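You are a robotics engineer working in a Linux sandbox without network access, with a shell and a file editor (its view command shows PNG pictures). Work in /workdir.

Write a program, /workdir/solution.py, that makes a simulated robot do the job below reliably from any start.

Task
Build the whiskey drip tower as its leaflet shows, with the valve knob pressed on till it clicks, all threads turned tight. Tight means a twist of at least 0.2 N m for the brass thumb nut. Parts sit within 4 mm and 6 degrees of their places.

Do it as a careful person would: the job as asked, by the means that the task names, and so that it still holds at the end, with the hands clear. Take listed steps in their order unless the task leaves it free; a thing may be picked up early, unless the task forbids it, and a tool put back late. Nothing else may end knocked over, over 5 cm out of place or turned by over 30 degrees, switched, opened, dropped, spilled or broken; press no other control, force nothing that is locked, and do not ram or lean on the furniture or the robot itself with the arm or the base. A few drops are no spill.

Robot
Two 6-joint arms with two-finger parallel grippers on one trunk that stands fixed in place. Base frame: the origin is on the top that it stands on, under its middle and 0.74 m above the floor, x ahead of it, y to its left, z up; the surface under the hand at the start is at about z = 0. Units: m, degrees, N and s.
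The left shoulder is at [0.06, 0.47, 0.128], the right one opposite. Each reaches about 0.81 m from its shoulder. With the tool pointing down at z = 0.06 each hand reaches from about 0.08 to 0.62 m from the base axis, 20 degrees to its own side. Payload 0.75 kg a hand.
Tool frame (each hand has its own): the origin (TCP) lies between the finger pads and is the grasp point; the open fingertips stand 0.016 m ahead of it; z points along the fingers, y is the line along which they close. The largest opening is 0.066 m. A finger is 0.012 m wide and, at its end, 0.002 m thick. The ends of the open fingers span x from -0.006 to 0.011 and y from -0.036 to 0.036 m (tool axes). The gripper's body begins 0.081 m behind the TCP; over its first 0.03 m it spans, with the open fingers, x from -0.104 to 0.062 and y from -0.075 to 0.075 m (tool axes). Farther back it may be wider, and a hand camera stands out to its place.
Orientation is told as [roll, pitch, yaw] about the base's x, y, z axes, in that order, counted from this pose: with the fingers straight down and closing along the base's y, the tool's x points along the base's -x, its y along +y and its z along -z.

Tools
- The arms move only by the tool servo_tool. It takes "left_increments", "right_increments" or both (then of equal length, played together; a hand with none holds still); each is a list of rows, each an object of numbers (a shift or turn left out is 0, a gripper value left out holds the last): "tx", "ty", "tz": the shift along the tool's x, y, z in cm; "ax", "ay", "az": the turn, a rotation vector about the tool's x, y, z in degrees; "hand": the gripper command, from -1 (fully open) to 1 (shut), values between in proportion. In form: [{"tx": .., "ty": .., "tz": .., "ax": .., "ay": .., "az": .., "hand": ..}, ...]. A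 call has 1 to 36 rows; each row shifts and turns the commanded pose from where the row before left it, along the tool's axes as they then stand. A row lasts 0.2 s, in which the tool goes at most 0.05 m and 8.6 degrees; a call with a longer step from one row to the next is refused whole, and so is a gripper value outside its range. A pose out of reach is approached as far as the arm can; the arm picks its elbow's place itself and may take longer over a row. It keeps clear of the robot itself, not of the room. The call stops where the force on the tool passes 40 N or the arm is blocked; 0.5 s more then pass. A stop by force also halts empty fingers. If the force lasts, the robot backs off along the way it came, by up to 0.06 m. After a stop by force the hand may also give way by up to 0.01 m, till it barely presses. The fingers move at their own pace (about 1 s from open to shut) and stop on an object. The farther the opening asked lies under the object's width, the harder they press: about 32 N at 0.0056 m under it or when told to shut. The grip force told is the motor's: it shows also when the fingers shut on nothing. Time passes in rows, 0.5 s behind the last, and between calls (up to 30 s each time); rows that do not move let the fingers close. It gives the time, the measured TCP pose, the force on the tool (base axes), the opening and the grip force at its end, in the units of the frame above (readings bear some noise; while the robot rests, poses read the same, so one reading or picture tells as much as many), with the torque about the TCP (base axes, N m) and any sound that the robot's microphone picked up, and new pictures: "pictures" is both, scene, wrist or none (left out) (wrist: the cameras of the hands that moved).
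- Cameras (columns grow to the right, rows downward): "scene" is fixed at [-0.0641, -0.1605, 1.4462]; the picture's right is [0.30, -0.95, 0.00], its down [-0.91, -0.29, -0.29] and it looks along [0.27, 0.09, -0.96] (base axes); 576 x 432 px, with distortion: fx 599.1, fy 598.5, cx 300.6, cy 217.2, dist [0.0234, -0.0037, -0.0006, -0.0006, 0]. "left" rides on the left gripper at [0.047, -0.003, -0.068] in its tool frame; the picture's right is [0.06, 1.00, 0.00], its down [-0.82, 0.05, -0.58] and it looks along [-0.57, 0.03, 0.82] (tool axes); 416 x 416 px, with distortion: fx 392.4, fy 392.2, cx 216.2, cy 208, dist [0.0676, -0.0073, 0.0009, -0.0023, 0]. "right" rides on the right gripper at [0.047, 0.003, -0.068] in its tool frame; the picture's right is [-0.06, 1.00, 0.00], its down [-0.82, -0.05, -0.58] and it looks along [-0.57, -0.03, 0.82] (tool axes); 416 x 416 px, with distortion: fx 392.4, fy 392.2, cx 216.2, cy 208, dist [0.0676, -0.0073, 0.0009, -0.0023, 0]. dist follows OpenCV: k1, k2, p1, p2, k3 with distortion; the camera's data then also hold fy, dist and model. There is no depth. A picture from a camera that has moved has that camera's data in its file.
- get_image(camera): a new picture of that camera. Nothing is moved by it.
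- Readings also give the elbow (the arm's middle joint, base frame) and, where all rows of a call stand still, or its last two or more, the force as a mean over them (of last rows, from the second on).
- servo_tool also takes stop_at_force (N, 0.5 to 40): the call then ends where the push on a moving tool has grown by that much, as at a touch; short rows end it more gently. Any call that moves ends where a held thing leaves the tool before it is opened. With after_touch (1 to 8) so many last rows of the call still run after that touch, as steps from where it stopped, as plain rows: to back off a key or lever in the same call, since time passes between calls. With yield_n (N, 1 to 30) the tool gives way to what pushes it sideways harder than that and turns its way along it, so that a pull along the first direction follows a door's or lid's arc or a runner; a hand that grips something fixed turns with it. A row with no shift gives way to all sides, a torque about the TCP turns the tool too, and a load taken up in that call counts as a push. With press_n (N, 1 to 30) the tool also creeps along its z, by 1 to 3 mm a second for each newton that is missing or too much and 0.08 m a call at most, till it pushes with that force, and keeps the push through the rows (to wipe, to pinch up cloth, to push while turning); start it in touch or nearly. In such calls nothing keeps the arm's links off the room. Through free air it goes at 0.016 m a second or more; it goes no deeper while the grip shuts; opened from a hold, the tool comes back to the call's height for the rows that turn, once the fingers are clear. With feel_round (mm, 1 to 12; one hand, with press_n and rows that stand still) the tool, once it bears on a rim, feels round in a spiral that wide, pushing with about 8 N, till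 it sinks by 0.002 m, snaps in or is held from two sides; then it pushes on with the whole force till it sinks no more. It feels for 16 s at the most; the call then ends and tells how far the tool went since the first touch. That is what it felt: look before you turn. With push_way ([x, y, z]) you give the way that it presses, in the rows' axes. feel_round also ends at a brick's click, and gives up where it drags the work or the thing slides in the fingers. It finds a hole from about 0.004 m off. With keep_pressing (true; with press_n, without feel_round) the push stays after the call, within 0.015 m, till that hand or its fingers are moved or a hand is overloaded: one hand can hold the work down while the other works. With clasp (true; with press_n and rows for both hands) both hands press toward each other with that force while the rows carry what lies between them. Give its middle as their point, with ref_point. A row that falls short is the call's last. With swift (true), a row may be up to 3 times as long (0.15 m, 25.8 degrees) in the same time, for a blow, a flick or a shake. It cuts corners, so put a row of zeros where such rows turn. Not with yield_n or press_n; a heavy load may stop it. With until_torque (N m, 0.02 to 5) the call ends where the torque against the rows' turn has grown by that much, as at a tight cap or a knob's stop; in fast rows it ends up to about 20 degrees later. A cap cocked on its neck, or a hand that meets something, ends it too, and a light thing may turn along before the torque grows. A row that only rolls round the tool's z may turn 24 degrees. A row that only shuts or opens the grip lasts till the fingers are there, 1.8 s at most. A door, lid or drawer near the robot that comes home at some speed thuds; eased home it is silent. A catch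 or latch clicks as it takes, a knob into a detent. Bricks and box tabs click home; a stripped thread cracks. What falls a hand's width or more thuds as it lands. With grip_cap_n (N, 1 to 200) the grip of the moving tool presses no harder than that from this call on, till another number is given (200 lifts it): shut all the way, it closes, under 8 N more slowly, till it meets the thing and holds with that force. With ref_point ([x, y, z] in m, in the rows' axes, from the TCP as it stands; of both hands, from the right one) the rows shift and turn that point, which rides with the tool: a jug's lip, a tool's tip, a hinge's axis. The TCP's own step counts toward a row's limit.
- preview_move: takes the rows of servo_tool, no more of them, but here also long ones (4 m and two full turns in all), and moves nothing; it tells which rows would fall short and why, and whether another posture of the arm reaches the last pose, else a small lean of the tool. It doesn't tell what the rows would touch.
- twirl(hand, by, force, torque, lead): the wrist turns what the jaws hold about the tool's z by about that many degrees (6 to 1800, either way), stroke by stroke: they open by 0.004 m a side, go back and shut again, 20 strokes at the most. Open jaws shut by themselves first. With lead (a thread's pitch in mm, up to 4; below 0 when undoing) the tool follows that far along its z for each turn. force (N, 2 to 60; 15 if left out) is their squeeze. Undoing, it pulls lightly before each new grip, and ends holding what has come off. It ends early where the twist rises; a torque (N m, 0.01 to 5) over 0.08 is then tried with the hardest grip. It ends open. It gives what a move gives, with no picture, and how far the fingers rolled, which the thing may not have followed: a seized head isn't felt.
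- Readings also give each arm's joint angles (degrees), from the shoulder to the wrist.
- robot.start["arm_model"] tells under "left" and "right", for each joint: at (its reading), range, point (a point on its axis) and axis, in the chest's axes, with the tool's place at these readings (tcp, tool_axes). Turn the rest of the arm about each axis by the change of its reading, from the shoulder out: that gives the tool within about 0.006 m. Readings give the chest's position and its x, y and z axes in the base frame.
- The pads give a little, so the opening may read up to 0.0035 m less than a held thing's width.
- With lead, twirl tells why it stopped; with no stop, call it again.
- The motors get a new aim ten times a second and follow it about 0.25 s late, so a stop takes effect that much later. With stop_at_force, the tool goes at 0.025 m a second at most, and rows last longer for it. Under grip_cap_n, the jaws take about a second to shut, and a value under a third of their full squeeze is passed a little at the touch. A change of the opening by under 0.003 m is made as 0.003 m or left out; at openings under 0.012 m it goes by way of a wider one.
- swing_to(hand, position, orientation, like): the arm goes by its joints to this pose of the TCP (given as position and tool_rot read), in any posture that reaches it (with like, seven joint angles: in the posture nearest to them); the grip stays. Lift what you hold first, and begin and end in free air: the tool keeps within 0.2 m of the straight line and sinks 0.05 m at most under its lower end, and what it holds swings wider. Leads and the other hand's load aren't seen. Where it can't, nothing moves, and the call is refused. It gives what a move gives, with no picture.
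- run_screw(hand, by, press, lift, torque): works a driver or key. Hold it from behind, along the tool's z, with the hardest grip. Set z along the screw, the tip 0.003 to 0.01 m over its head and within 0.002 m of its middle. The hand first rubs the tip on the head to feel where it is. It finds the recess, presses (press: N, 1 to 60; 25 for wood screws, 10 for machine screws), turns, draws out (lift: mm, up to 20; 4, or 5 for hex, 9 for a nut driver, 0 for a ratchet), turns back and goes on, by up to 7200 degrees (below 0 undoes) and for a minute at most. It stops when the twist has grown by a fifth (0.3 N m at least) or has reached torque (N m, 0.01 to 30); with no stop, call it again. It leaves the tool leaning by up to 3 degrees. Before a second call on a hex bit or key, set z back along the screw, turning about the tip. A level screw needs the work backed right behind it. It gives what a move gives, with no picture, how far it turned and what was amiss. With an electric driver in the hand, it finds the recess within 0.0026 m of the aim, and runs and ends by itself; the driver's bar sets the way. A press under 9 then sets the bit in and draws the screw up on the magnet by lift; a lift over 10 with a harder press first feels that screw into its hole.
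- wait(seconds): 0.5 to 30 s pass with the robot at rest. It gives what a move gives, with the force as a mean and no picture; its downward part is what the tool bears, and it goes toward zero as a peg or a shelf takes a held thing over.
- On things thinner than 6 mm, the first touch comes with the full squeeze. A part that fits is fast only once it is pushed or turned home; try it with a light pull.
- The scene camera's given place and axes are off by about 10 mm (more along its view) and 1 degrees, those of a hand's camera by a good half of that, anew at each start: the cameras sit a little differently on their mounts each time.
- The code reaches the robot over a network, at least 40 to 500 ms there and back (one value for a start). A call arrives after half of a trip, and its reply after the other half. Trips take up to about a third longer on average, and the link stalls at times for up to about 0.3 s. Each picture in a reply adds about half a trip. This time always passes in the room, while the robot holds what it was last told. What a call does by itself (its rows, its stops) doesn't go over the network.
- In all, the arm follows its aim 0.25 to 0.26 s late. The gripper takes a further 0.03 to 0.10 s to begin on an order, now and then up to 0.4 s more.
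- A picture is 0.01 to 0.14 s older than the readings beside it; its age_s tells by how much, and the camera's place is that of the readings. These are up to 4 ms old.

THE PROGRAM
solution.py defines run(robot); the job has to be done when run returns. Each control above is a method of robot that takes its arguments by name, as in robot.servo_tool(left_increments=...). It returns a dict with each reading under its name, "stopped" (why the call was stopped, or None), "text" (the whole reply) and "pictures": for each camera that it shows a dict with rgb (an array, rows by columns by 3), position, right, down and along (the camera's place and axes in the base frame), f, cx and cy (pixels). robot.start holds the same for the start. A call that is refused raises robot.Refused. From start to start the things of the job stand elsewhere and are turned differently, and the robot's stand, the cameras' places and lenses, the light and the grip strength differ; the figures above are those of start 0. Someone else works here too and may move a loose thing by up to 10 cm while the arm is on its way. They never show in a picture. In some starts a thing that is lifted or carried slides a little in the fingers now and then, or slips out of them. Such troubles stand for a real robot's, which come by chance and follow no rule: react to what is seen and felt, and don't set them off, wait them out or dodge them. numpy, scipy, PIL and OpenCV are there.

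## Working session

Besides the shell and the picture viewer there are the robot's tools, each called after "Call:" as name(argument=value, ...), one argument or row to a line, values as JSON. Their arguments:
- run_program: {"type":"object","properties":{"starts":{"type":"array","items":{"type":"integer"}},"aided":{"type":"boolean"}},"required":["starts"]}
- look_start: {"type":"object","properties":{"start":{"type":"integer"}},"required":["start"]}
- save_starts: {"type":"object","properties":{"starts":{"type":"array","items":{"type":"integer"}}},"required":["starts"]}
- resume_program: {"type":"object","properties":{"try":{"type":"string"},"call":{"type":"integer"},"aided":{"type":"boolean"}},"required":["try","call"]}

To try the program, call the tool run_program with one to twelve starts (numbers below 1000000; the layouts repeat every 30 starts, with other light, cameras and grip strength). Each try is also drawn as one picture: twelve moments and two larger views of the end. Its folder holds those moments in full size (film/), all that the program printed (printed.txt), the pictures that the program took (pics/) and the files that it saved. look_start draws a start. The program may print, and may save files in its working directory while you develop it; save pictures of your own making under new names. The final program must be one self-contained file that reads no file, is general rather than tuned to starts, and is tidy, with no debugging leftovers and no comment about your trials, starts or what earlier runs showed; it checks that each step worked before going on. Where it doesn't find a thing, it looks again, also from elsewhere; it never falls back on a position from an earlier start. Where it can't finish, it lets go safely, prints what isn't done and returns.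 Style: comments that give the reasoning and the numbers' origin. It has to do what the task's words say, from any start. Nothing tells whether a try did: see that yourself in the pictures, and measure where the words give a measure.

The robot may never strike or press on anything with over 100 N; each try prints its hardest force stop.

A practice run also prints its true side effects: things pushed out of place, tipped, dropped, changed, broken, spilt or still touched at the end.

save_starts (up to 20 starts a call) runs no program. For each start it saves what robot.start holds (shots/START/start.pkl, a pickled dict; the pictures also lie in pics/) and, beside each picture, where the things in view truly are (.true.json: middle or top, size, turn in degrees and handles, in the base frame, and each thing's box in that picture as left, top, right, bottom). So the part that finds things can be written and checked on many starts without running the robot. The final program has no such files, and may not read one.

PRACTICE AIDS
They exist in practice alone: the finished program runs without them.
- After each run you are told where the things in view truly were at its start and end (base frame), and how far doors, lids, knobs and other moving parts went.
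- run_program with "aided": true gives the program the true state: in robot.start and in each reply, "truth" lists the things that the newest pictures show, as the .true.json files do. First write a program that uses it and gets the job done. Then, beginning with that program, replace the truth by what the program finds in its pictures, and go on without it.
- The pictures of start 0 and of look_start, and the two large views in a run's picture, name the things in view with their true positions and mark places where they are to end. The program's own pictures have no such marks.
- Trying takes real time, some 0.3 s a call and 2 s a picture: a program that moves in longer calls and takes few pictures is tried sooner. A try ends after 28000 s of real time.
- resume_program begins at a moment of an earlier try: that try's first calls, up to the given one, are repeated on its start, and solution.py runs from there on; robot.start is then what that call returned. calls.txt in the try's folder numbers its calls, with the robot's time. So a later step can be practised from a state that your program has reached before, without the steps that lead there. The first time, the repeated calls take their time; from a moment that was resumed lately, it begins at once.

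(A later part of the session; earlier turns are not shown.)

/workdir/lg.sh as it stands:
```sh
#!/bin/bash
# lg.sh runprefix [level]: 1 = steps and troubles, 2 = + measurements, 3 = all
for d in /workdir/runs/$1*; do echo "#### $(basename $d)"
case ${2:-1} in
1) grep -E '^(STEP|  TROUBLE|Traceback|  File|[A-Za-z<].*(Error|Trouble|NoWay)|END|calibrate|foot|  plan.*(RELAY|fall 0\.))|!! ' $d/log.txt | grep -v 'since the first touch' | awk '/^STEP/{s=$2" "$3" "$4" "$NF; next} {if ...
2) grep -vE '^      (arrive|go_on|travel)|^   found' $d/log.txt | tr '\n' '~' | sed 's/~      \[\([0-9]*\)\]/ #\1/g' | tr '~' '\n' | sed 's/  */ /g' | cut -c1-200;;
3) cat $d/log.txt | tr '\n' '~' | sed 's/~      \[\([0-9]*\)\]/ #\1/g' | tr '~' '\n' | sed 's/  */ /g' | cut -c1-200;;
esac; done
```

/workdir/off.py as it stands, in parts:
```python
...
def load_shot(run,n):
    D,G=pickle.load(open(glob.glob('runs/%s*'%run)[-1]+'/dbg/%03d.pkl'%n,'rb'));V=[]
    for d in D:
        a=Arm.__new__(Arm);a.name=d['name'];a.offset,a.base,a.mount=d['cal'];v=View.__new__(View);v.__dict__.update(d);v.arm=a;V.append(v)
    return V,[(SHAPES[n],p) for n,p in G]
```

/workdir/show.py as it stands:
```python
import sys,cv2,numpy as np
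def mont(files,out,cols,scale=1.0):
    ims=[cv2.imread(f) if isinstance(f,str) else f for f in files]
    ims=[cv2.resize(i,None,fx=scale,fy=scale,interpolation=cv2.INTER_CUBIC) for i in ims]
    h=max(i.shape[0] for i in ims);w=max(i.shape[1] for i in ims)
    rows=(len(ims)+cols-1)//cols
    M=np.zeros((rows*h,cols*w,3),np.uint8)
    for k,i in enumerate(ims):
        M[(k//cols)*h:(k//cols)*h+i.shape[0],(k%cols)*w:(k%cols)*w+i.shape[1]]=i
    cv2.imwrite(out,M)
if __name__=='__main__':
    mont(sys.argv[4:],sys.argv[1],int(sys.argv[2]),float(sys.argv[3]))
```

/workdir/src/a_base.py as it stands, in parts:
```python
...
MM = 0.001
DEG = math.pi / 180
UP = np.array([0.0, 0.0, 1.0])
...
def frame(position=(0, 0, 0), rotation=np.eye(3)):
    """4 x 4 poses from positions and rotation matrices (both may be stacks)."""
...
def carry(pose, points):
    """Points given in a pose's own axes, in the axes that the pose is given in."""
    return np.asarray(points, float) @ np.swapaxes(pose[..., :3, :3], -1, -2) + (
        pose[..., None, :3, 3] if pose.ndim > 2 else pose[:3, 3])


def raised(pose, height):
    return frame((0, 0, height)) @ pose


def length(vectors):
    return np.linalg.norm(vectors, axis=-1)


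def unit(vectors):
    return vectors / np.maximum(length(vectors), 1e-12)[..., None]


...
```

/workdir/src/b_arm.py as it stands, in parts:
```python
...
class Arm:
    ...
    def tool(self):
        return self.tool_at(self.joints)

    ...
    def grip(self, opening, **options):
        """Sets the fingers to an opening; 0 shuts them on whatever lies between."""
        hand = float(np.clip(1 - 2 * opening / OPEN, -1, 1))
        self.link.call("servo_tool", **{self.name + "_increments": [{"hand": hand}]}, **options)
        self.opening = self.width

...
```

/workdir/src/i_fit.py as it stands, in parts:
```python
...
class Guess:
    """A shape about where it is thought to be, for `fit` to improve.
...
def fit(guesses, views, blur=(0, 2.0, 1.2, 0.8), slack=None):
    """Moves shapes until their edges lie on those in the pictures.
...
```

```bash
cd /workdir && cat src/o_turn.py src/p_job.py
```

```text
# ---------------------------------------------------------------- turning the nuts

# The hands cannot point straight down over the nuts, so they lean and swing about the rod instead of rolling.
TURNING = grasps(across(25.6, 14, 8), steepest=57, plays=(11,))
THREAD_START = 7 * MM       # how far over the deck a nut rests before its thread has taken
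NEARLY_DOWN = 1.6 * MM      # a nut that is down reads 0.5 to 1 mm over the deck; a turn takes it 1.25 mm
# The task asks for 0.2 N m. Past its seat a nut's twist grows by 0.01 N m a degree, until the pads slip at about 0.3.
TIGHT = 0.22


def eased(start, end):
    """The angles of a stroke's rows, eased in and out so that the hand does not jerk the tower."""
    share = np.r_[0, np.cumsum([0.4, 0.8] + [1] * int(abs(end - start) / (7 * DEG) - 1.4) + [0.8, 0.4])]
    return start + (end - start) * share / share[-1]


class Turner(Fitter):
    def plan_strokes(self, nut):
        """The arm, the grasp, the first turn and the angle of the longest free stroke about a nut."""
        best = (-np.inf, None)
        turns = np.arange(len(SPINS))
        deck_top = self.fitted(DECK).pose[2, 3] + DECK.height
        for arm in self.arms:
            tools = tools_at(frame((*nut.pose[:2, 3], deck_top)), NUT, TURNING)
            cost = course_cost(self.room, arm, [tools, raised(tools, THREAD_START + 0.006)],
                               np.array([grasp.opening for grasp in TURNING]), [nut])
            joints = arm.joints_for(tools)
            cost[~(abs(joints - np.roll(joints, 1, 1)).max(-1) < 22 * DEG)] = np.inf
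            run_in = course_cost(self.room, arm, [tools @ frame((0, 0, -RUN_IN))], np.full(len(TURNING), OPEN), [nut])
            for count in range(4, 18):
                runs = (turns[:, None] - np.arange(count)) % len(turns)
                worth = math.log(count) - 0.35 * np.maximum(cost[:, runs].max(-1), run_in)
                grasp, first = np.unravel_index(worth.argmax(), worth.shape)
                if worth.max() > best[0]:
                    best = (worth.max(), (arm, TURNING[grasp], SPINS[first], (count - 1) * yaw_of(SPINS[1])))
        if best[1] is None:
            raise NoWay("no hand can turn the nut")
        return best[1]

    def see_nut(self, arm, nut):
        """Takes a nut's place, and with it the tower's, from a picture; gives how high it stands over the deck."""
        deck, hiding = self.fitted(DECK), self.hiding(nut)
        views = [arm.look()]
        for shift in np.array([(1.5, 1.5, 1.5), (3, 3, 1.5)]) * MM:
            guess = Guess(NUT, nut.pose, shift, DEG, hiding=hiding)
            under = Guess(DECK, deck.pose, shift, (0.2 * DEG, 0.2 * DEG, DEG), hiding=NUT.solids(nut.pose),
                          focus=(nut.middle, 0.06))
            if seen_well(fit([guess, under], views)[0], 0.7):
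                break
        gap = carry(inverse(under.pose), guess.pose[:3, 3])[2] - DECK.height
        say('   nut', (guess.pose[:3, 3] - nut.pose[:3, 3]) / MM, 'z %.1f gap %.1f' % (guess.pose[2, 3] / MM, gap / MM), '%.2f %.2f' % (guess.score, under.score)) #D
        shot('nut', fit.views, [guess, under]) #D
        if not seen_well(guess, 0.55):
            raise Trouble("the nut does not show on its rod")
        moved = frame((guess.pose - nut.pose)[:3, 3] * (1, 1, 0))
        for part in self.room.parts:
            if part.fitted:
                part.pose = moved @ part.pose
        nut.pose = frame(guess.pose[:3, 3])
        return gap

    def tighten(self, nut):
        """Runs a nut down its rod, stroke by stroke, until three readings have shown it tight."""
        nut.pose = frame(nut.pose[:3, 3])
        self.clear_away()
        arm, grasp, first, span = self.plan_strokes(nut)
        say('   strokes', arm.name, grasp.lean, 'span %.0f' % (span / DEG)) #D
        knots = np.r_[0, np.linspace(8 * DEG, span, 5)]

        def tools(angles):
            return nut.pose @ first @ turn_pose(-angles) @ grasp.tool

        def forward(angles, **options):
            rows = np.array([np.interp(angles[1:], knots, column) for column in trims.T]).T
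            arm.go_through(tools(angles), rows, **options)

        def back(angle):
            angles = eased(angle, 0)
            arm.go_through(tools(angles), np.linspace(arm.trim, trims[0], len(angles))[1:])
            say('      back', arm.miss(arm.goal) / MM) #D
            trims[0] = arm.better_trim()

        def rehearse(strokes):
            """Strokes with open fingers show how the arm strays along the way, and the twist of its own friction."""
            friction[:] = 0
            for _ in range(strokes):
                for k in range(1, len(knots)):
                    forward(eased(knots[k - 1], knots[k]))
                    say('      free', arm.miss(arm.goal) / MM, 'twist %.2f' % arm.twist_about(nut.middle)) #D
                    trims[k:] += arm.better_trim() - arm.trim
                    friction[k] += abs(arm.twist_about(nut.middle)) / strokes
                back(span)
            return nut.pose[:2, 3]

        arm.grip(grasp.opening)
        self.room.travel(arm, arm.joints_for(tools(0) @ frame((0, 0, -RUN_IN))))
        self.shaken = True
        self.see_nut(arm, nut)
        arm.arrive(tools(0) @ frame((0, 0, -0.028)), tools(0)[:3, 2])
        arm.go_on(tools(0))
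        trims, friction = np.tile(arm.better_trim(), (len(knots), 1)), np.zeros(len(knots))
        rehearsed_at = rehearse(3)
        tight = turned = felt = 0
        resisting = False
        while turned < 9 * 2 * math.pi and felt < 2 * 2 * math.pi:
            gap = self.see_nut(arm, nut)
            if length(arm.miss(tools(0))) > 3 * MM:
                arm.arrive(tools(0), tools(0)[:3, 2], 1.2 * MM)
            if length(nut.pose[:2, 3] - rehearsed_at) > 1.5 * MM:
                # The strokes have begun to drag the tower, so they no longer run true.
                rehearsed_at = rehearse(2)
            arm.grip(0)
            if not -4.5 * MM < arm.width - grasp.width < 2 * MM:
                raise Trouble("the fingers did not close on the nut")
            if gap > NEARLY_DOWN and not tight and not resisting:
                try:
                    forward(eased(0, span), until_torque=TIGHT)
                    angle = span
                    say('      swing', arm.miss(arm.goal) / MM, 'w %.1f twist %.2f' % (arm.width / MM, arm.twist_about(nut.middle)), arm.force) #D
                except Stopped:
                    angle, resisting = abs(yaw_of(arm.tool @ inverse(tools(0)))), True
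            else:
                # Pads that slip walk off the nut and drag the tower, so the last turn is felt out in small steps.
                angle, twist, resisting, began = 0, 0, False, arm.miss(arm.goal)
                while angle < span - 6 * DEG and tight < 3 and length((arm.miss(arm.goal) - began)[:2]) < 2.5 * MM:
                    angles = angle + np.linspace(0, 3 if twist > 0.07 else 6, 3) * DEG
                    angle = angles[-1]
                    forward(angles)
                    twist = arm.twist_about(nut.middle) - np.interp(angle, knots[1:], friction[1:])
                    tight += twist > TIGHT
                    say('      feel %.0f %.2f w %.1f' % (angle / DEG, twist, arm.width / MM), arm.miss(arm.goal) / MM) #D
                felt += angle
            turned += angle
            arm.grip(grasp.opening)
            if tight == 3:
                gap = self.see_nut(arm, nut)
                self.withdraw(arm)
                if gap > NEARLY_DOWN:
                    break
                return
            back(angle)
        raise Trouble("the nut does not come down tight")


# ---------------------------------------------------------------- the job

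# The leaflet's order. Heights follow from the parts' forms, counted from the table. A rod has two edges: its tip,
# and the end of its thread.
ROD = (250, 229.5)
STEPS = ([Step(FLASK, FOOT, (0, 0), 18, [24])] + [Step(SHORT, FOOT, rod, 18, ROD) for rod in ROD_PLACES]
         + [Step(DECK, FOOT, (0, 0), 106, ROD), Step(JAR, DECK, (0, 0), 92, [92 + COLLAR / MM], clear=114),
            Step(FILTER, JAR, (0, 0), 118, [162]), Step(BASKET, FILTER, (0, 0), 122, [194, 162], clear=196),
            Step(SPREADER, FILTER, (0, 0), 178, [194], clear=196)]
         + [Step(LONG, FOOT, rod, 114, ROD) for rod in ROD_PLACES] + [Step(DECK, FOOT, (0, 0), 222, ROD)]
         + [Step(NUT, FOOT, rod, 237, [250]) for rod in ROD_PLACES]
         + [Step(TANK, DECK, (0, 0), 208, [208 + COLLAR / MM], clear=230), Step(VALVE, TANK, (0, 0), 223, [232], clear=290),
            Step(LID, TANK, (0, 0), 283, [314, 304, 290]), Step(KNOB, VALVE, (0, 0), 304, [314])])
TRIES = 8           # at one step, before the job is given up
PATIENCE = 8000     # seconds after which a trouble is not tried again; the whole job takes about 3500


class Builder(Turner):
    def __init__(self, robot):
        super().__init__(robot)
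        self.secured = set()    # the steps whose nut is tight, or whose knob has clicked
        self.plan = None        # the one that is being carried out
        self.weighed = set()    # (step, part) for which it has been worked out whether the part is in the way

    def is_placed(self, step):
        return step in self.placed and self.placed[step].fitted

    def is_done(self, step):
        return self.is_placed(step) and (step in self.secured or step.shape not in (NUT, KNOB))

    def next_step(self):
        return next((step for step in STEPS if not self.is_done(step)), None)

    def over_tower(self, pose):
        return length((pose[:3, 3] - self.foot.pose[:3, 3])[:2]) < 0.085

    def set_aside(self, arm):
        """Puts the load down on the handiest free spot that there is a way to."""
        places = self.free_places(arm.load, on_side=arm.grasp not in GRASPS[arm.load.shape])
        for place in sorted(places, key=lambda place: self.best_tool(arm, place)[1])[:3]:
            with contextlib.suppress(NoWay):
                return self.put_down(arm, place) if arm.load else None
        raise NoWay("the load cannot be put down")

    def calm(self, step, keep=False):
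        """After a trouble: takes both hands away, and puts down what is still held, unless it is kept for another go."""
        self.link.call("wait", seconds=1)
        self.shaken = True
        for arm in sorted(self.arms, key=lambda arm: arm.load is not None):
            arm.stay()
            if arm.holding and not (arm.load.shape is KNOB and self.link.clicked):
                if self.over_tower(arm.tool @ arm.hold) and self.height_over(arm, self.seat_of(step)) < step.clear + 0.01:
                    self.lift_off(arm, step)
                if keep:
                    continue
                self.set_aside(arm)
            elif arm.load:
                part, pose = arm.load, arm.tool @ arm.hold
                part.pose = self.seat_of(step) if self.over_tower(pose) else frame(pose[:3, 3] * (1, 1, 0))
                part.astray, arm.load = True, None
                arm.grip(min(OPEN, arm.grasp.width + 0.008))
            elif arm.width < OPEN - 2 * MM and self.link.reading[arm.name + "_grip_force"] > 5:
                arm.grip(min(OPEN, arm.width + 0.01))
            if arm.tool[2, 3] < 0.15 or self.room.gaps(arm, arm.joints) < 0.015:
                self.withdraw(arm)
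            self.park(arm)

    def find_caught(self, part, step, views):
        """Looks for a part at all heights of its way onto its seat: upright, or else askew."""
        seat, heights = self.seat_of(step), np.arange(0, step.clear + 0.004, 0.004)
        hiding = self.hiding(part)
        best = max((fit([Guess(part.shape, raised(seat, height), 2.5 * MM, 3 * DEG, hiding=hiding)], views)[0]
                    for height in heights), key=lambda guess: guess.score)
        say('   caught?', (best.pose - seat)[:3, 3] / MM, 'tilt %.1f score %.2f' % (tilt_of(best.pose) / DEG, best.score)) #D
        shot('caught', views, [best]) #D
        if seen_well(best, 0.72):
            return [Part(part.shape, best.pose)]
        return find_parts([part.shape], views, seat[:3, 3] + heights[:, None] * UP,
                          [each for each in self.room.known() if each.shape is part.shape])

    def recover(self, part, step):
        """Finds a part that has gone astray: on its seat, caught on the way there, or lying about."""
        found, keep_out = [], []
        if part.shape is step.shape and self.over_tower(part.pose):
            arm, seat = self.nearer_arm(part.middle), self.seat_of(step)
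            keep_out = [drum(seat, part.shape.radius + 0.01, 0, step.clear + part.shape.height)]
            self.room.unseen = keep_out
            try:
                self.find_tower(arm)
                if self.inspect(step, part, arm):
                    return
                span = step.clear + part.shape.height
                views = self.watch(arm, carry(self.seat_of(step), span / 2 * UP), [part],
                                   (0.3, 0.36) if span > 0.15 else (0.2, 0.26))
                self.park(arm)
            finally:
                self.room.unseen = []
            found = self.find_caught(part, step, views)
        found = found or self.search(part.shape, part.middle, keep_out)
        if length(found[0].middle - part.middle) < 6 * MM:
            # It had not moved, so it does not show from where the plan had the hand.
            self.shun_plan()
        self.room.parts.remove(part)
        self.take_in(found)

    def shun_plan(self):
        if self.plan and self.plan not in self.failed:
            self.failed.append(self.plan)

    def make_room(self, step):
        """Before a deck goes on: a plan to move away a part that it would hem in, if there is one."""
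        for part in self.room.parts if step.shape is DECK else ():
            if (part.shape in GRASPS and part.shape is not DECK and not part.fitted and (step, part) not in self.weighed
                    and length((part.middle - self.foot.middle)[:2]) < 0.22):
                self.weighed.add((step, part))
                due = max(i for i, each in enumerate(STEPS) if each.shape is part.shape)
                if plan := self.hemmed_in(part, STEPS[:due]):
                    return plan
        return None

    def decide(self, step):
        """The next move. If there is none, the parts may not lie as was thought, or one may still be elsewhere."""
        for studied in (False, True) if self.loose(step.shape) else ():
            for part in self.loose(step.shape) if studied else ():
                self.study(part)
                if part.astray:
                    self.recover(part, step)
            self.clear_away()
            with contextlib.suppress(NoWay):
                return self.make_room(step) or self.choose(step)
        self.take_in(self.search(step.shape))
        return self.choose(step)

    def advance(self, step):
        """Makes one move toward having a step's part on its seat."""
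        for part in [part for part in self.room.parts if part.astray]:
            self.recover(part, step)
        if self.shaken:
            arm = min(self.arms, key=lambda arm: (arm.load is not None, length(arm.tool[:3, 3] - self.foot.middle)))
            self.find_tower(arm)
            self.park(arm)
        if self.is_placed(step):
            return
        if not any(arm.load for arm in self.arms):
            self.plan = plan = self.decide(step)
            say('  plan', plan.part.shape.name.split()[-1], plan.arm.name, 'lean', plan.grasp.lean, 'w', plan.grasp.width / MM, 'cost %.1f' % plan.cost, 'fall', plan.place.fall, 'from', plan.part.pose[:3, 3] / MM, '' if plan.place.final else ('RELAY', plan.place.pose[:3, 3] / MM)) #D
            self.link.clicked = False
            if not self.pick(plan):
                say('  MOVED') #D
                return
            if plan.place.final and self.carry_on(plan.arm, step, plan.place.fall):
                return
            plan.arm.glide(raised(plan.arm.tool, self.lift_for(plan.part, plan.arm.tool @ plan.arm.hold)))
        if self.plan.place.final:
            self.install(self.plan.arm, step, self.plan.place.fall)
        else:
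            self.put_down(self.plan.arm, self.plan.place)

    def attempt(self, step):
        for _ in range(7):
            self.advance(step)
            if self.is_placed(step):
                break
        else:
            raise Trouble("the %s cannot be taken as it has to be" % step.shape.name)
        self.plan = None
        if step.shape is NUT:
            self.tighten(self.placed[step])
        if step.shape is KNOB and not self.link.clicked:
            self.placed.pop(step).fitted = False
            raise Trouble("the knob sits on its stem but has not clicked")
        self.secured.add(step)

    def take_home(self, arm, step, seat, fall):
        """Takes a guided load the rest of its way and lets go; tells whether it did.

        One that jams high up is never let go, since it would perch or fall far. One that jams just over its seat is
        let go, to be taken afresh, since pulling it off could lift what it is wedged on.
        """
        if step.shape in (KNOB, SPREADER):
            # A push fit takes up to 25 N. Only its click tells that the knob is home.
            self.push(arm, seat, -0.01 if step.shape is KNOB else 0.5 * MM, 32 if step.shape is KNOB else 24)
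        elif not self.lower(arm, seat, fall) and self.height_over(arm, seat) > min(step.gates[-1] - 2 * MM, 0.015):
            return False
        part = self.release(arm)
        self.withdraw(arm)
        part.pose, part.astray = seat, True
        if not self.inspect(step, part, arm, seat):
            raise Trouble("the %s is not on its seat" % part.shape.name)
        return True

    def carry_on(self, arm, step, fall):
        """If the part just gripped was caught on the way to its seat, takes it on from there; tells whether it did."""
        pose, seat = arm.load.pose, self.seat_of(step)
        x, y, height = pose[:3, 3] - seat[:3, 3]
        return (math.hypot(x, y) < 5 * MM and -4 * MM < height < step.clear - MM and tilt_of(pose) < 10 * DEG
                and self.take_home(arm, step, frame(pose[:3, 3] - height * UP, turn(2, yaw_of(pose))), fall))

    def install(self, arm, step, fall):
        """Puts the load on its seat."""
        for _ in range(3):
            seat = self.line_up(arm, step, Place(self.seat_of(step), step.clear, fall))
            if seat is None:
                continue
            if (all(self.pass_gate(arm, seat, gate, guided=gate < step.gates[0]) for gate in step.gates)
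                    and self.take_home(arm, step, seat, fall)):
                return
            self.lift_off(arm, step)
        raise Trouble("the %s does not go on" % step.shape.name)

    def build(self):
        """Works at the first step that is not done, until all are or one has failed too often."""
        failures, troubled = dict.fromkeys(STEPS, 0), None
        while step := self.next_step():
            say('STEP', STEPS.index(step), step.shape.name, 't=%.0f' % self.link.reading['t']) #D
            if STEPS.index(step) >= LAST: return #D
            try:
                if troubled:
                    # Every other time the load stays in the hand, since putting it down has risks of its own.
                    self.calm(troubled, keep=troubled is step and failures[step] % 2 == 1)
                    troubled = None
                self.attempt(step)
                self.failed = []
                keep(self, 'done%d' % STEPS.index(step)) #D
            except Trouble as trouble:
                say('  TROUBLE', trouble) #D
                keep(self, 'trouble') #D
                troubled = troubled or step
                self.shun_plan()
                failures[step] += 1
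                if failures[step] == TRIES or self.link.reading["t"] > PATIENCE:
                    raise

    def stand_back(self):
        """Leaves both hands empty and clear, as far as that can still be done."""
        step = self.next_step() or STEPS[-1]
        for _ in range(3):
            with contextlib.suppress(Trouble):
                return self.calm(step)
        # With no way to a free spot, a load is eased down onto whatever is under it.
        for arm in self.arms:
            with contextlib.suppress(Trouble):
                while arm.load:
                    height = arm.tool[2, 3]
                    arm.press(-UP, 3, rows=15)
                    if arm.tool[2, 3] > height - 0.01:
                        self.release(arm)
                self.withdraw(arm)


def run(robot):
    builder = Builder(robot)
    try:
        builder.survey()
        builder.build()
    except Trouble as trouble:
        print("Giving up:", trouble)
    builder.stand_back()
    left = [step.shape.name for step in STEPS if not builder.is_done(step)]
    print("Not done: " + ", ".join(left) if left else "The drip tower is built.")
```

```bash
cd /workdir && cat src/i_fit.py src/h_parts.py off.py; cat mk.sh; cat dev.py; cat job.py
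```

```text
# ---------------------------------------------------------------- fitting shapes to pictures

class Guess:
    """A shape about where it is thought to be, for `fit` to improve.

    It may be off by `shift` along `axes` and by `twist` about them (one number or three each). `hiding` are
    solids that may stand before it, and `focus` (a point and a radius) picks out the piece that matters.
    """

    def __init__(self, shape, pose, shift, twist, axes=np.eye(3), hiding=(), focus=None):
        self.shape, self.pose, self.hiding, self.focus = shape, pose, hiding, focus
        self.pivot = shape.middle if focus is None else carry(inverse(pose), focus[0])
        self.firmness = linalg.block_diag(*(axes / np.square(size) @ axes.T for size in (shift, twist)))
        self.score = 0.0    # from 0 to 1, how much of its edges was found
        self.hits = 0.0     # and how many edge points that makes

    def profiles(self, view, reach):
        """For each edge point in a view: the contrast across it out to `reach` pixels, how it moves with the pose,
        and its weight."""
        points, ways, direct = self.shape.edges(carry(inverse(self.pose), view.eye))
        points, ways = carry(self.pose, points), ways @ self.pose[:3, :3].T
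        pixels = view.project(points)
        keep = view.shows(points)
        if self.focus:
            keep &= length(points - self.focus[0]) < self.focus[1]
        if self.hiding and keep.any():
            sight = np.arange(2, 130, 4)[:, None, None] * MM * unit(view.eye - points[keep])
            keep[keep] = (distances(points[keep] + sight, self.hiding) > 0).all(0)
        points, ways, direct, pixels = points[keep], ways[keep], direct[keep], pixels[keep]
        if len(points) < 6:
            return None
        along = unit(view.project(points + MM * ways) - pixels)
        across = along[:, ::-1] * (1, -1)
        slope = ((view.project(points + 1e-4 * np.eye(3)[:, None]) - pixels) * across).sum(-1).T / 1e-4
        slope = np.c_[slope, np.cross(points - carry(self.pose, self.pivot), slope)]
        grid = pixels[:, None] + across[:, None] * np.arange(-reach - 0.5, reach + 1, 0.5)[:, None]
        strip = sum(sample(view.soft, grid + step * along[:, None]) for step in (-1.5, 0, 1.5)) / 3
        return length(strip[:, 2:] - strip[:, :-2]), slope, np.where(direct, 1.0, 0.4)


def best_shifts(contrast, slope, weight, firmness, firsts):
    """Tries whole grids of shifts, three numbers at a time, so that a fit does not settle on the nearest wrong edge."""
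    peaks = np.where(contrast >= ndimage.maximum_filter1d(contrast, 5, axis=1), contrast, 0) ** 2
    merit = np.log(0.08 + ndimage.gaussian_filter1d(peaks / (peaks + 4 * EDGE_FLOOR ** 2), 2.4, axis=1)).astype(np.float32)
    merit[:, [0, -1]] = merit.mean(1, keepdims=True)
    grid = np.array(list(itertools.product(np.linspace(-2.4, 2.4, 11), repeat=3)))
    grid = grid[length(grid) < 2.7]
    step = np.zeros(len(firmness))
    for first in firsts:
        own = slice(first, first + 3)
        tries = grid @ np.linalg.cholesky(np.linalg.inv(firmness[own, own])).T
        rows = np.flatnonzero(slope[:, own].any(1))
        step[own] = 0
        if len(rows) and abs(tries).max() > 0.5 * MM:
            columns = np.round(2 * (slope[rows] @ step + tries @ slope[rows, own].T)).astype(int) + merit.shape[1] // 2
            gain = merit[rows, np.clip(columns, 0, merit.shape[1] - 1)] @ weight[rows]
            step[own] = tries[np.argmax(gain - length(grid) ** 2)]
    return step


def fit(guesses, views, blur=(0, 2.0, 1.2, 0.8), slack=None):
    """Moves shapes until their edges lie on those in the pictures.

    The edges are blurred by each of `blur` in turn (pixels; 0 stands for a search over the whole range).
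    `slack` tells for each view how far its camera may be off; what all shapes in a view are off by is then
    put down to the camera, so that their places relative to each other come out right.
    """
    views = [copy.copy(view.prepared()) for view in views]
    slack = np.full(len(views), 1e-5) if slack is None else np.maximum(slack, 1e-5)
    firmness = linalg.block_diag(*(guess.firmness for guess in guesses), np.diag(np.repeat(slack, 3) ** -2.0))
    moved, first_view = np.zeros(len(firmness)), 6 * len(guesses)
    for width in blur:
        reach = int(2.5 * width + 2) if width else 24
        found = []
        for (i, guess), (j, view) in itertools.product(enumerate(guesses), enumerate(views)):
            profiles = guess.profiles(view, reach)
            if profiles:
                contrast, own, weight = profiles
                slope = np.zeros((len(own), len(moved)))
                slope[:, 6 * i:6 * i + 6] = own
                slope[:, first_view + 3 * j:first_view + 3 * j + 3] = -own[:, :3]
                found.append((contrast, slope, weight, np.full(len(own), i)))
        if not found:
            return guesses
        contrast, slope, weight, owner = (np.concatenate(column) for column in zip(*found))
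        offsets = np.arange(-reach, reach + 0.1, 0.5)
        # Each point shares one vote among the edges near it; a flat strip casts next to none.
        votes = contrast ** 2 / ((contrast ** 2).sum(1, keepdims=True) + 2 * EDGE_FLOOR ** 2 * reach ** 0.5)
        step = np.zeros(len(moved))
        if not width:
            step = best_shifts(contrast, slope, weight, firmness,
                               [*range(first_view, len(moved), 3), *range(0, first_view, 6)] * 2)
        for _ in range(6 if width else 0):
            miss = offsets - (slope @ step)[:, None]
            share = votes * np.exp(-0.5 * (miss / width) ** 2)
            trust = weight / (share.sum(1) + 0.1) / (4 * width ** 2)
            step += 1.5 * np.linalg.solve((slope.T * (trust * share.sum(1))) @ slope + firmness,
                                          slope.T @ (trust * (share * miss).sum(1)) - firmness @ (moved + step))
        moved += step
        for guess, own in zip(guesses, step[:first_view].reshape(-1, 6)):
            pivot = carry(guess.pose, guess.pivot)
            guess.pose = frame(pivot) @ nudge(own) @ frame(-pivot) @ guess.pose
        for view, shift in zip(views, step[first_view:].reshape(-1, 3)):
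            view.pose = frame(shift) @ view.pose
    on_edge = np.where(abs(offsets - (slope @ step)[:, None]) <= 1, contrast, 0).max(1)
    sharp = weight * np.clip(on_edge / EDGE_FLOOR - 0.5, 0, 1) * (on_edge / (contrast.max(1) + 1e-6)) ** 2
    for i, guess in enumerate(guesses):
        guess.hits = float(sharp[owner == i].sum())
        guess.score = guess.hits / float(weight[owner == i].sum() + 10)
    fit.views = views #D
    return guesses


def tube(bore, outer, height, bevel):
    return [(bore + bevel, 0), (outer, 0), (outer, height), (bore + bevel, height), (bore, height - bevel), (bore, bevel)]


# Forms and shades are as measured in close pictures of the parts.
PALE, RED = ((-0.5, -2, -1), (2, -0.08, 0.07)), ((-1.2, 0.22, -1), (0.1, 2, 0.08))
BLACK, GREY = ((-3, -1, -1), (-0.3, 0.15, 0.07)), ((-3, -1, -1), (-0.25, -0.22, 0.03))
WOODEN, WALNUT = ((-0.55, -0.2, -1), (0.35, 0.25, 0.07)), ((-0.8, -0.35, -1), (-0.12, 0.08, 0.07))
BRASS, STEEL = ((-0.9, -0.4, 0.07), (1, 2, 1)), ((-0.5, -0.6, -1), (0.4, 0.05, 0.07))
ROD_PLACES = [(0, 55), (-55, -40), (55, -40)]
FOOT = Shape("tower foot", PALE, plate=((-90, -75, 0), (90, 85, 18)),
             turned=[(0, 0, [(29.5, 18), (33, 18), (33, 24), (29.5, 24)])]
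             + [(x, y, [(0, 18), (4, 18), (4, 247), (2.8, 250), (0, 250)]) for x, y in ROD_PLACES])
DECK = Shape("walnut tower deck", WALNUT, plate=((-68, -54, 0), (68, 69, 8)),
             bores=[(0, 0, 24.6)] + [(x, y, 5) for x, y in ROD_PLACES])
FLASK = Shape("catch flask", PALE, [(0, 0), (28, 0), (28, 34), (14.8, 54), (14.8, 68), (12.2, 68), (12.2, 53.5),
                                    (25.4, 33.5), (25.4, 3), (0, 3)], glassy=True)
JAR = Shape("clear spice jar", PALE, [(2, 0), (5, 0), (23.7, 13), (23.7, 22), (29, 22), (29, 70), (26, 70), (26, 26),
                                      (2.8, 26)], glassy=True)
TANK = Shape("amber whiskey tank", RED, [(2, 0), (5, 0), (23.7, 13), (23.7, 22), (29, 22), (29, 82), (26.3, 82),
                                         (26, 26), (4, 26)], glassy=True)
FILTER = Shape("stem filter", PALE, [(0, 0), (24.7, 0), (24.7, 4), (6, 4), (6, 76.5), (4.6, 78), (0, 78)])
BASKET = Shape("spice basket", RED, [(7, 0), (24.7, 0), (24.7, 56), (21.4, 56), (21.4, 4), (7, 4)])
SPREADER = Shape("drip spreader", PALE, [(6.5, 0), (27, 0), (27, 4), (12, 4), (12, 16), (6.5, 16)])
VALVE = Shape("valve rod", STEEL, [(0, 0), (3, 0), (3, 9), (6, 9), (6, 80), (5, 81), (3.5, 81), (3.5, 90), (2.7, 91),
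                                   (0, 91)])
LID = Shape("tank lid", WOODEN, [(6.6, 0), (25.3, 0), (25.3, 7), (29, 7), (29, 19), (6.6, 19)])
SHORT = Shape("short copper spacer", RED, tube(4.5, 8, 88, 0.8))
LONG = Shape("long black spacer", BLACK, tube(4.5, 8, 108, 0.8))
NUT = Shape("brass thumb nut", BRASS, [(4.6, 0), (7.5, 0), (7.5, 5.2), (12.8, 5.2), (12.8, 15), (4.6, 15)])
KNOB = Shape("black valve knob", GREY, [(4, 0), (11, 0), (11, 14), (9, 17), (0, 17), (0, 10), (4, 10)])
STAND = Shape("ring stand", WOODEN, [(24.5, 0), (29.5, 0), (29.5, 23), (24.5, 23)])
HELD_VALVE = Shape("valve rod in its holder", STEEL, [(0, 0), (9, 0), (9, 13), (6, 13), (6, 83), (5, 84), (3.5, 84),
                                                      (3.5, 93), (2.7, 94), (0, 94)])
HOLDER = Shape("valve rod's holder", WOODEN, [(3.5, 0), (9, 0), (9, 13), (3.5, 13)])
TRAY = Shape("tray", WOODEN, plate=((-150, -150, 0), (150, 150, 8)))
STUBBY = (NUT, KNOB, LID, SPREADER)
NESTING = [{STAND, JAR}, {STAND, TANK}, {HOLDER, VALVE}]
KIT = [DECK] * 2 + [SHORT, LONG, NUT] * 3 + [FLASK, JAR, FILTER, BASKET, SPREADER, TANK, HELD_VALVE, LID, KNOB]
# offline helpers: rebuild arms and views from a dump
import glob,pickle,time,sys
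for _f in sorted(glob.glob('/workdir/src/[a-y]_*.py')): exec(compile(open(_f).read(),_f,'exec'))
from show import mont
np.set_printoptions(precision=2,suppress=True,linewidth=220)
def many(f):
    f=open(f,'rb');D=[]
    while f.peek(): D.append(pickle.load(f))
    return D
def load_views(run,file='views.pkls'):
    D=pickle.load(open(run+'/views.pkl','rb')) if glob.glob(run+'/views.pkl') else many(run+'/'+file);arms={};V=[]
    for d in D:
        if d['name'] not in arms:
            a=Arm.__new__(Arm);a.name=d['name'];a.side=1. if a.name=='right' else -1.;a.shoulder=np.array([.06,-.47*a.side,.128]);a.offset=np.zeros(6);a.base=np.eye(4);a.told_mount=a.mount=d['told'];a.load=None;a.opening=OPEN;arms[a.name]=a
        v=View.__new__(View);v.__dict__.update(d);v.arm=arms[d['name']];V.append(v)
        if 'cal' in d: v.arm.offset,v.arm.base,v.arm.mount=d['cal']
    return arms,V
def bgr(v,s=1): return cv2.resize(v.rgb[...,::-1],None,fx=s,fy=s,interpolation=cv2.INTER_CUBIC)
def overlay(v,shape,pose,s=3,h=None,col=(0,255,0),im=None):
    p,_,d=shape.edges(carry(inverse(pose),v.eye));uv=v.project(carry(pose,p))
    im=bgr(v,s) if im is None else im
    for (x,y),k,c in zip(uv,d,v.clear_at(uv)):
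        if c: cv2.circle(im,(int((x+.5)*s),int((y+.5)*s)),1,col if k else (255,0,255),-1)
    if h is None: return im
    c=(v.project(carry(pose,shape.middle))+.5)*s
    return cv2.getRectSubPix(im,(h,h),tuple(map(float,c)))
def ortho(V,z,p=1.5):
    x,y=np.meshgrid(np.arange(-50,850,p),np.arange(-700,700,p),indexing='ij');P=np.stack([x,y,0*x+z],-1)[::-1,::-1]*MM;acc=0;w=0
    for v in V:
        uv=v.project(P);m=v.clear_at(uv)*unit(v.eye-P)[...,2]**8
        acc=acc+m[...,None]*sample(v.rgb,uv)[...,::-1];w=w+m
    im=(acc/(w[...,None]+1e-9)).astype(np.uint8)
    for yy in range(-600,601,100):
        for xx in range(0,801,100): cv2.circle(im,(int((700-yy)/p),int((850-xx)/p)),2,(255,0,0),-1)
    return im
def say(*a): LOUD and print(*a)
LOUD=False
def shot(*a): pass
SHAPES={s.name:s for s in list(globals().values()) if isinstance(s,Shape)}
def load_shot(run,n):
    D,G=pickle.load(open(glob.glob('runs/%s*'%run)[-1]+'/dbg/%03d.pkl'%n,'rb'));V=[]
    for d in D:
        a=Arm.__new__(Arm);a.name=d['name'];a.offset,a.base,a.mount=d['cal'];v=View.__new__(View);v.__dict__.update(d);v.arm=a;V.append(v)
    return V,[(SHAPES[n],p) for n,p in G]
#!/bin/bash
cd /workdir; cat src/[a-y]_*.py dev.py "$@" > solution.py; python3 -m py_compile solution.py
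import pickle,sys,time,os,glob
_f=open('log.txt','w')
def say(*a): print(*a,file=_f,flush=True)
np.set_printoptions(precision=2,suppress=True,linewidth=220)
def extra(r): return ' | '.join(l for l in r['text'].split('\n') if not l.startswith(('t:','left','right','chest','stops so')))[:400]
CAP=11000
def note(r):
    if time.time()-T0>CAP: raise RuntimeError('time cap')
    if r.get('stopped') or extra(r): say('      !! t=%.0f'%r['t'],r.get('stopped') or '',extra(r))
T0=time.time();VIEWS=[];_n=[0]
def vplain(v): return dict({k:x for k,x in v.__dict__.items() if k in('focal','centre','size','rgb','joints','opening','tool','pose')},name=v.arm.name,told=v.arm.told_mount,cal=(v.arm.offset,v.arm.base,v.arm.mount))
def vdump(v,tag=''):
    with open('later.pkl' if tag else 'views.pkls','ab') as f: pickle.dump(dict(vplain(v),tag=tag),f)
def wrap(angle): return (angle + math.pi) % (2 * math.pi) - math.pi
def vsave(f='later.pkl'):
    if VIEWS: pickle.dump([dict(vplain(v),tag=t) for v,t in VIEWS],open(f,'wb'))
def shot(tag,views,guesses,point=None):
    _n[0]+=1;ims=[];os.makedirs('dbg',exist_ok=True)
    for v in views:
        im=cv2.resize(v.rgb[...,::-1],None,fx=2,fy=2,interpolation=cv2.INTER_CUBIC)
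        for g,col in zip(guesses,((0,255,0),(255,0,255),(255,255,0))):
            p,_,d=g.shape.edges(carry(inverse(g.pose),v.eye));p=carry(g.pose,p[d])
            if g.focus: p=p[length(p-g.focus[0])<g.focus[1]]
            uv=v.project(p)
            for x,y in uv[v.clear_at(uv)]: cv2.circle(im,(int(2*x+1),int(2*y+1)),1,col,-1)
        c=np.clip(2*v.project(carry(guesses[0].pose,guesses[0].shape.middle) if point is None else point),250,582)
        ims.append(cv2.getRectSubPix(im,(500,500),tuple(map(float,c))))
    if ims: cv2.imwrite('dbg/%03d_%s.jpg'%(_n[0],tag),np.hstack(ims))
    say('      [%d]'%_n[0])
    pickle.dump(([vplain(v) for v in views],[(g.shape.name,g.pose) for g in guesses]),open('dbg/%03d.pkl'%_n[0],'wb'))
SHAPES={s.name:s for s in globals().values() if isinstance(s,Shape)}
class _P(pickle.Pickler):
    def persistent_id(self,o): return o.name if isinstance(o,Shape) else STEPS.index(o) if isinstance(o,Step) else 'LINK' if isinstance(o,Link) else None
def keep(b,tag,**extra):
    t=b.link.reading['t'];_P(open('ck_%s_%.1f.pkl'%(tag,t),'wb')).dump((b,extra));tag=='hover' or say('== keep',tag,t,'cpu %.0f real %.0f'%(time.process_time(),time.time()-T0),rss())
def restore(robot,file=None):
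    link=Link(robot);s=os.getcwd().split('_start')[-1]
    class U(pickle.Unpickler):
        def persistent_load(self,k): return link if k=='LINK' else STEPS[k] if isinstance(k,int) else SHAPES[k]
        def find_class(self,m,n): return globals()[n] if n in globals() and m.startswith('<') else super().find_class(m,n)
    dt=lambda x:round(abs(float(x.split('_')[-1][:-4])-robot.start['t']),1)
    f=[x for x in glob.glob('../*_start%s/ck_*.pkl'%s) if dt(x)<4];f=sorted(x for x in f if dt(x)==min(map(dt,f)));say('t',robot.start['t'])
    f=[file] if file else [x for x in f if 'trouble' not in x] or f
    if f:
        say('restore',f[-1]);b,x=U(open(f[-1],'rb')).load()
        if not hasattr(b.room,'pegs'): b.room.pegs=[b.room.fixed.pop()]
        if not hasattr(b,'placed'):
            del b.step
            b.marks=[];b.secured=set();b.placed={};V=[]
            for st in STEPS:
                for p in b.room.parts:
                    if p.fitted and p.shape is st.shape and length(p.pose[:3,3]-b.seat_of(st)[:3,3])<.01: b.placed[st]=p
            for d in pickle.load(open(os.path.dirname(f[-1])+'/views.pkl','rb')):
                v=View.__new__(View);v.__dict__.update(d);v.arm=b.arms[d['name']=='right'];V.append(v)
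            b.learn_slab(V)
        for k,v in dict(failed=[],shaken=False,plan=None,weighed=set()).items(): b.__dict__.setdefault(k,v)
        return b,x
TRACK=[]
def track(a):
    r=a.link.reading;TRACK.append((r['t'],a.name,a.aim.copy(),a.joints,a.force,np.array(r[a.name+'_moment']),a.load.shape.name if a.load else None))
LAST=20
def run(robot):
    import types
    m=sys.modules.setdefault(__name__,types.ModuleType(__name__));m.__dict__.update({k:v for k,v in globals().items() if isinstance(v,type)})
    try: run1(robot)
    except Exception:
        import traceback;say(traceback.format_exc())
    vsave();pickle.dump(TRACK,open('track.pkl','wb'));say('END t=%.0f real %.0f'%(TRACK[-1][0] if TRACK else 0,time.time()-T0))
def run1(robot):
    if robot.start['t']: b,x=restore(robot)
    else:
        b=Builder(robot);b.survey();vsave('views.pkl');VIEWS.clear();keep(b,'done')
    try: b.build()
    except Trouble as e: say('GIVE UP',e)
    b.stand_back()
    say('LEFT',[STEPS.index(s) for s in STEPS if not b.is_done(s)])
```

```bash
cd /workdir && cat st.sh; grep -n -B3 -A3 '\[6[0-9]\]' runs/046_start117/log.txt | cut -c1-170 | head -90; cat > t52.py <<'E'
exec(open('off.py').read())
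for n in (60,61,62,63,64,67):
    V,G=load_shot('046_start117',n)
    s,p=G[0];own=V[0];grip=own.tool@frame((0,0,.01))
    for vs in ([own],V) if len(V)>1 else ([own],):
        out=[]
        for sl in range(0,41,5):
            g=fit([Guess(s,raised(p,-sl*MM),(3*MM,.8*MM,3*MM),(DEG,(5 if len(vs)>1 else .4)*DEG,DEG),own.tool[:3,:3],(),(grip[:3,3],1))],vs,(0,6,3,1.5,.8),[0]+[2*MM]*(len(vs)-1))[0]
            out.append('%d:%.0f/%.2f/%.0f'%(sl,(p-g.pose)[2,3]/MM,g.score,g.hits))
        print(n,s.name,len(vs),' '.join(out))
E
python3 t52.py
```

```text
#!/bin/bash
# st.sh run step [level] [maxlines]: the log of one step
cd /workdir; ./lg.sh $1 ${3:-2} | awk -v s=$2 '/^STEP/{on=($2==s)} on' | grep -v '^== keep\|^ found' | sed 's/; the commanded pose.*//; s/\([0-9]\.[0-9]\)[0-9]\([] ]\)/\1\2/g; s/\[ /[/g; s/ \]/]/g' | cut -c1-150 | head -${4:-40}
438-   refit [ 1.21 -1.82 -1.25] z 7.2 tilt 0.1 score 0.84 0.83
439-      [59]
440-   refit [-0.82  0.94  0.63] z 7.9 tilt 0.3 score 0.83 0.85
441:      [60]
442-      arrive [-1.66  0.73 -0.04]
443-      arrive [ 0.77  0.2  -0.41]
444-      go_on [0.37 0.32 1.33] F [ 0.3 -0.9  0.7]
445-   gripped 14.5 32.1 [-0.09 -0.2  -2.35]
446-   in hand [-0.83 -0.15 -0.93] [-0.47 -0.27 -0.51] score 0.35 0.35 0
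447:      [61]
448-   in hand [-1.75  0.2   0.48] [-0.23 -4.42 -0.34] score 0.53 0.53 2
449:      [62]
450-      arrive [3.76 8.4  6.98]
451-      arrive [-3.92 -2.48  0.44]
452-      arrive [-2.64 -0.56  0.34]
453-      arrive [ 0.   -1.53 -0.51]
454-   measure: load-entry [-1.5   0.23 12.3 ] tilt [ 1.42 -0.7 ] seat moved [-0.98  1.26 -0.17] scores 0.31 0.68 [-26, 60, 140] 
455:      [63]
456-   in hand [0.24 0.55 0.56] [-0.39 -8.79 -0.81] score 0.43 0.62 2
457:      [64]
458-   in hand [ 0.04 -0.11  0.38] [-0.07  0.09 -0.16] score 0.48 0.48 0
459:      [65]
460-      arrive [4.55 3.92 0.36]
461-      arrive [-3.5  -4.24  0.36]
462-      arrive [0.29 1.1  0.25]
463-   measure: load-entry [-4.24  0.91  9.66] tilt [1.43 0.04] seat moved [0.22 0.32 0.04] scores 0.44 0.63 [-25, 60, 140] 
464:      [66]
465-   in hand [-9.5   0.37  1.59] [ 0.18 -6.22  0.38] score 0.52 0.63 2
466:      [67]
467-   in hand [-1.68 -0.64 -0.63] [-0.17  0.08 -0.17] score 0.53 0.53 0
468:      [68]
469-      arrive [ 0.69  2.26 -0.41]
470-      arrive [ 0.12 -0.92  0.56]
471-   measure: load-entry [-4.86  1.83  9.42] tilt [1.47 0.63] seat moved [ 1.32 -0.91  0.18] scores 0.44 0.65 [-10, 60, 140] 
472:      [69]
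473-   in hand [ 2.48 -0.02  3.  ] [ 0.01 -8.27  0.07] score 0.49 0.61 2
474-      [70]
475-  TROUBLE the long black spacer does not go on
60 long black spacer 1 0:2/0.84/104 5:3/0.84/104 10:4/0.84/104 15:7/0.82/101 20:17/0.62/76 25:21/0.63/78 30:24/0.57/70 35:34/0.45/55 40:43/0.37/46
60 long black spacer 2 0:1/0.88/206 5:2/0.88/207 10:2/0.88/208 15:14/0.63/148 20:16/0.64/150 25:21/0.61/144 30:26/0.58/136 35:36/0.49/116 40:39/0.49/115
61 long black spacer 1 0:-3/0.31/38 5:3/0.36/43 10:5/0.40/47 15:18/0.42/51 20:23/0.47/58 25:30/0.51/62 30:31/0.54/66 35:33/0.54/66 40:34/0.56/69
62 long black spacer 1 0:1/0.47/57 5:3/0.47/58 10:10/0.44/54 15:23/0.57/70 20:30/0.70/86 25:30/0.72/87 30:31/0.74/90 35:31/0.72/88 40:32/0.74/91
62 long black spacer 3 0:1/0.52/167 5:6/0.54/176 10:9/0.57/186 15:18/0.54/179 20:23/0.66/219 25:24/0.66/221 30:30/0.71/236 35:32/0.76/255 40:33/0.68/229
63 long black spacer 1 0:-1/0.41/49 5:3/0.44/51 10:11/0.38/46 15:12/0.39/47 20:16/0.42/50 25:30/0.54/64 30:31/0.54/64 35:32/0.55/66 40:33/0.57/68
63 long black spacer 3 0:5/0.55/132 5:11/0.66/160 10:11/0.39/95 15:13/0.39/95 20:19/0.52/129 25:28/0.82/222 30:29/0.82/221 35:32/0.54/147 40:35/0.57/154
64 long black spacer 1 0:2/0.50/56 5:3/0.45/50 10:14/0.50/58 15:16/0.51/59 20:18/0.48/54 25:23/0.48/55 30:32/0.76/92 35:32/0.76/91 40:33/0.77/92
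64 long black spacer 3 0:2/0.59/136 5:4/0.61/141 10:12/0.65/156 15:15/0.68/165 20:16/0.66/163 25:22/0.63/160 30:31/0.82/221 35:34/0.76/206 40:34/0.74/203
67 long black spacer 1 0:2/0.53/62 5:4/0.53/62 10:8/0.55/64 15:22/0.77/94 20:23/0.80/97 25:24/0.80/97 30:25/0.77/92 35:29/0.66/77 40:43/0.62/71
67 long black spacer 3 0:2/0.66/158 5:6/0.69/170 10:8/0.67/165 15:19/0.70/183 20:23/0.82/223 25:23/0.81/222 30:24/0.81/222 35:27/0.74/203 40:41/0.64/175
```

```bash
cd /workdir && nproc && cat > t53.py <<'E'
exec(open('off.py').read())
import os,multiprocessing as mp
def job(f):
    run=f.split('/')[1];n=int(os.path.basename(f)[:3])
    V,G=load_shot(run,n)
    s,p=G[0];own=V[0];grip=own.tool@frame((0,0,.01))
    down=unit(-UP+own.tool[2,1]*own.tool[:3,1])
    def tr(sl,sh,tw,blur):
        return fit([Guess(s,frame(down*sl*MM)@p,(sh*MM,.8*MM,sh*MM),(DEG,tw*DEG,DEG),own.tool[:3,:3],(),(grip[:3,3],1))],V,blur,[0]+[2*MM]*(len(V)-1))[0]
    k=tr(0,1,2 if len(V)>1 else .4,(0,3,1.5,.8))
    gs=[tr(sl,3,5 if len(V)>1 else .4,(0,6,3,1.5,.8)) for sl in range(0,int(min(s.height/MM,50)),8)]
    near=max([k.score]+[g.score for g in gs if length(carry(g.pose,s.middle)-carry(p,s.middle))<5*MM])
    b=max(gs,key=lambda g:g.score)
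    return run,n,os.path.basename(f)[4:-4],s.name,len(V),k.score,near,b.score,length(carry(b.pose,s.middle)-carry(p,s.middle))/MM
fs=sorted(glob.glob('runs/046_*/dbg/*_hand.jpg')+glob.glob('runs/046_*/dbg/*_measure.jpg'))
with mp.Pool(4) as P: R=P.map(job,fs)
pickle.dump(R,open('t53.pkl','wb'))
for r in R:
    if r[-1]>5 and r[7]>r[6]+.02: print('%s %d %s %s %d kept %.2f near %.2f far %.2f by %.0f'%r)
for name in sorted({r[3] for r in R}):
    print(name,*['%s %s'%(k,np.percentile([r[5] for r in R if r[3]==name and (r[4]>1)==k],[5,25,50])) for k in (False,True)])
E
time OMP_NUM_THREADS=1 python3 t53.py
```

```text
2
046_start117 61 hand long black spacer 1 kept 0.35 near 0.41 far 0.59 by 35
046_start117 62 hand long black spacer 3 kept 0.54 near 0.54 far 0.76 by 32
046_start117 63 measure long black spacer 3 kept 0.46 near 0.46 far 0.82 by 30
046_start117 64 hand long black spacer 3 kept 0.60 near 0.60 far 0.82 by 32
046_start117 65 hand long black spacer 1 kept 0.48 near 0.48 far 0.76 by 33
046_start117 66 measure long black spacer 3 kept 0.48 near 0.48 far 0.81 by 29
046_start117 67 hand long black spacer 3 kept 0.64 near 0.66 far 0.82 by 24
046_start117 68 hand long black spacer 1 kept 0.55 near 0.59 far 0.74 by 21
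046_start117 69 measure long black spacer 3 kept 0.51 near 0.51 far 0.83 by 19
046_start117 70 hand long black spacer 3 kept 0.59 near 0.61 far 0.83 by 24
046_start117 71 hand long black spacer 1 kept 0.54 near 0.54 far 0.77 by 24
046_start117 72 measure long black spacer 3 kept 0.54 near 0.56 far 0.87 by 21
amber whiskey tank False [0.57 0.61 0.63] True [0.59 0.59 0.61]
black valve knob False [0.53 0.56 0.59] True [0.66 0.68 0.69]
brass thumb nut False [0.63 0.68 0.72] True [0.61 0.69 0.72]
catch flask False [0.3  0.35 0.37] True [0.47 0.48 0.51]
clear spice jar False [0.34 0.41 0.45] True [0.5  0.52 0.54]
drip spreader False [0.68 0.7  0.72] True [0.61 0.65 0.66]
long black spacer False [0.54 0.72 0.75] True [0.52 0.78 0.82]
short copper spacer False [0.63 0.71 0.73] True [0.76 0.79 0.81]
spice basket False [0.59 0.67 0.72] True [0.73 0.78 0.8 ]
stem filter False [0.66 0.7  0.71] True [0.64 0.68 0.71]
tank lid False [0.67 0.75 0.78] True [0.77 0.79 0.82]
valve rod False [0.6  0.62 0.63] True [0.63 0.68 0.69]
walnut tower deck False [0.62 0.75 0.78] True [0.67 0.71 0.73]
real	0m31.836s
user	1m0.111s
sys	0m1.623s
```

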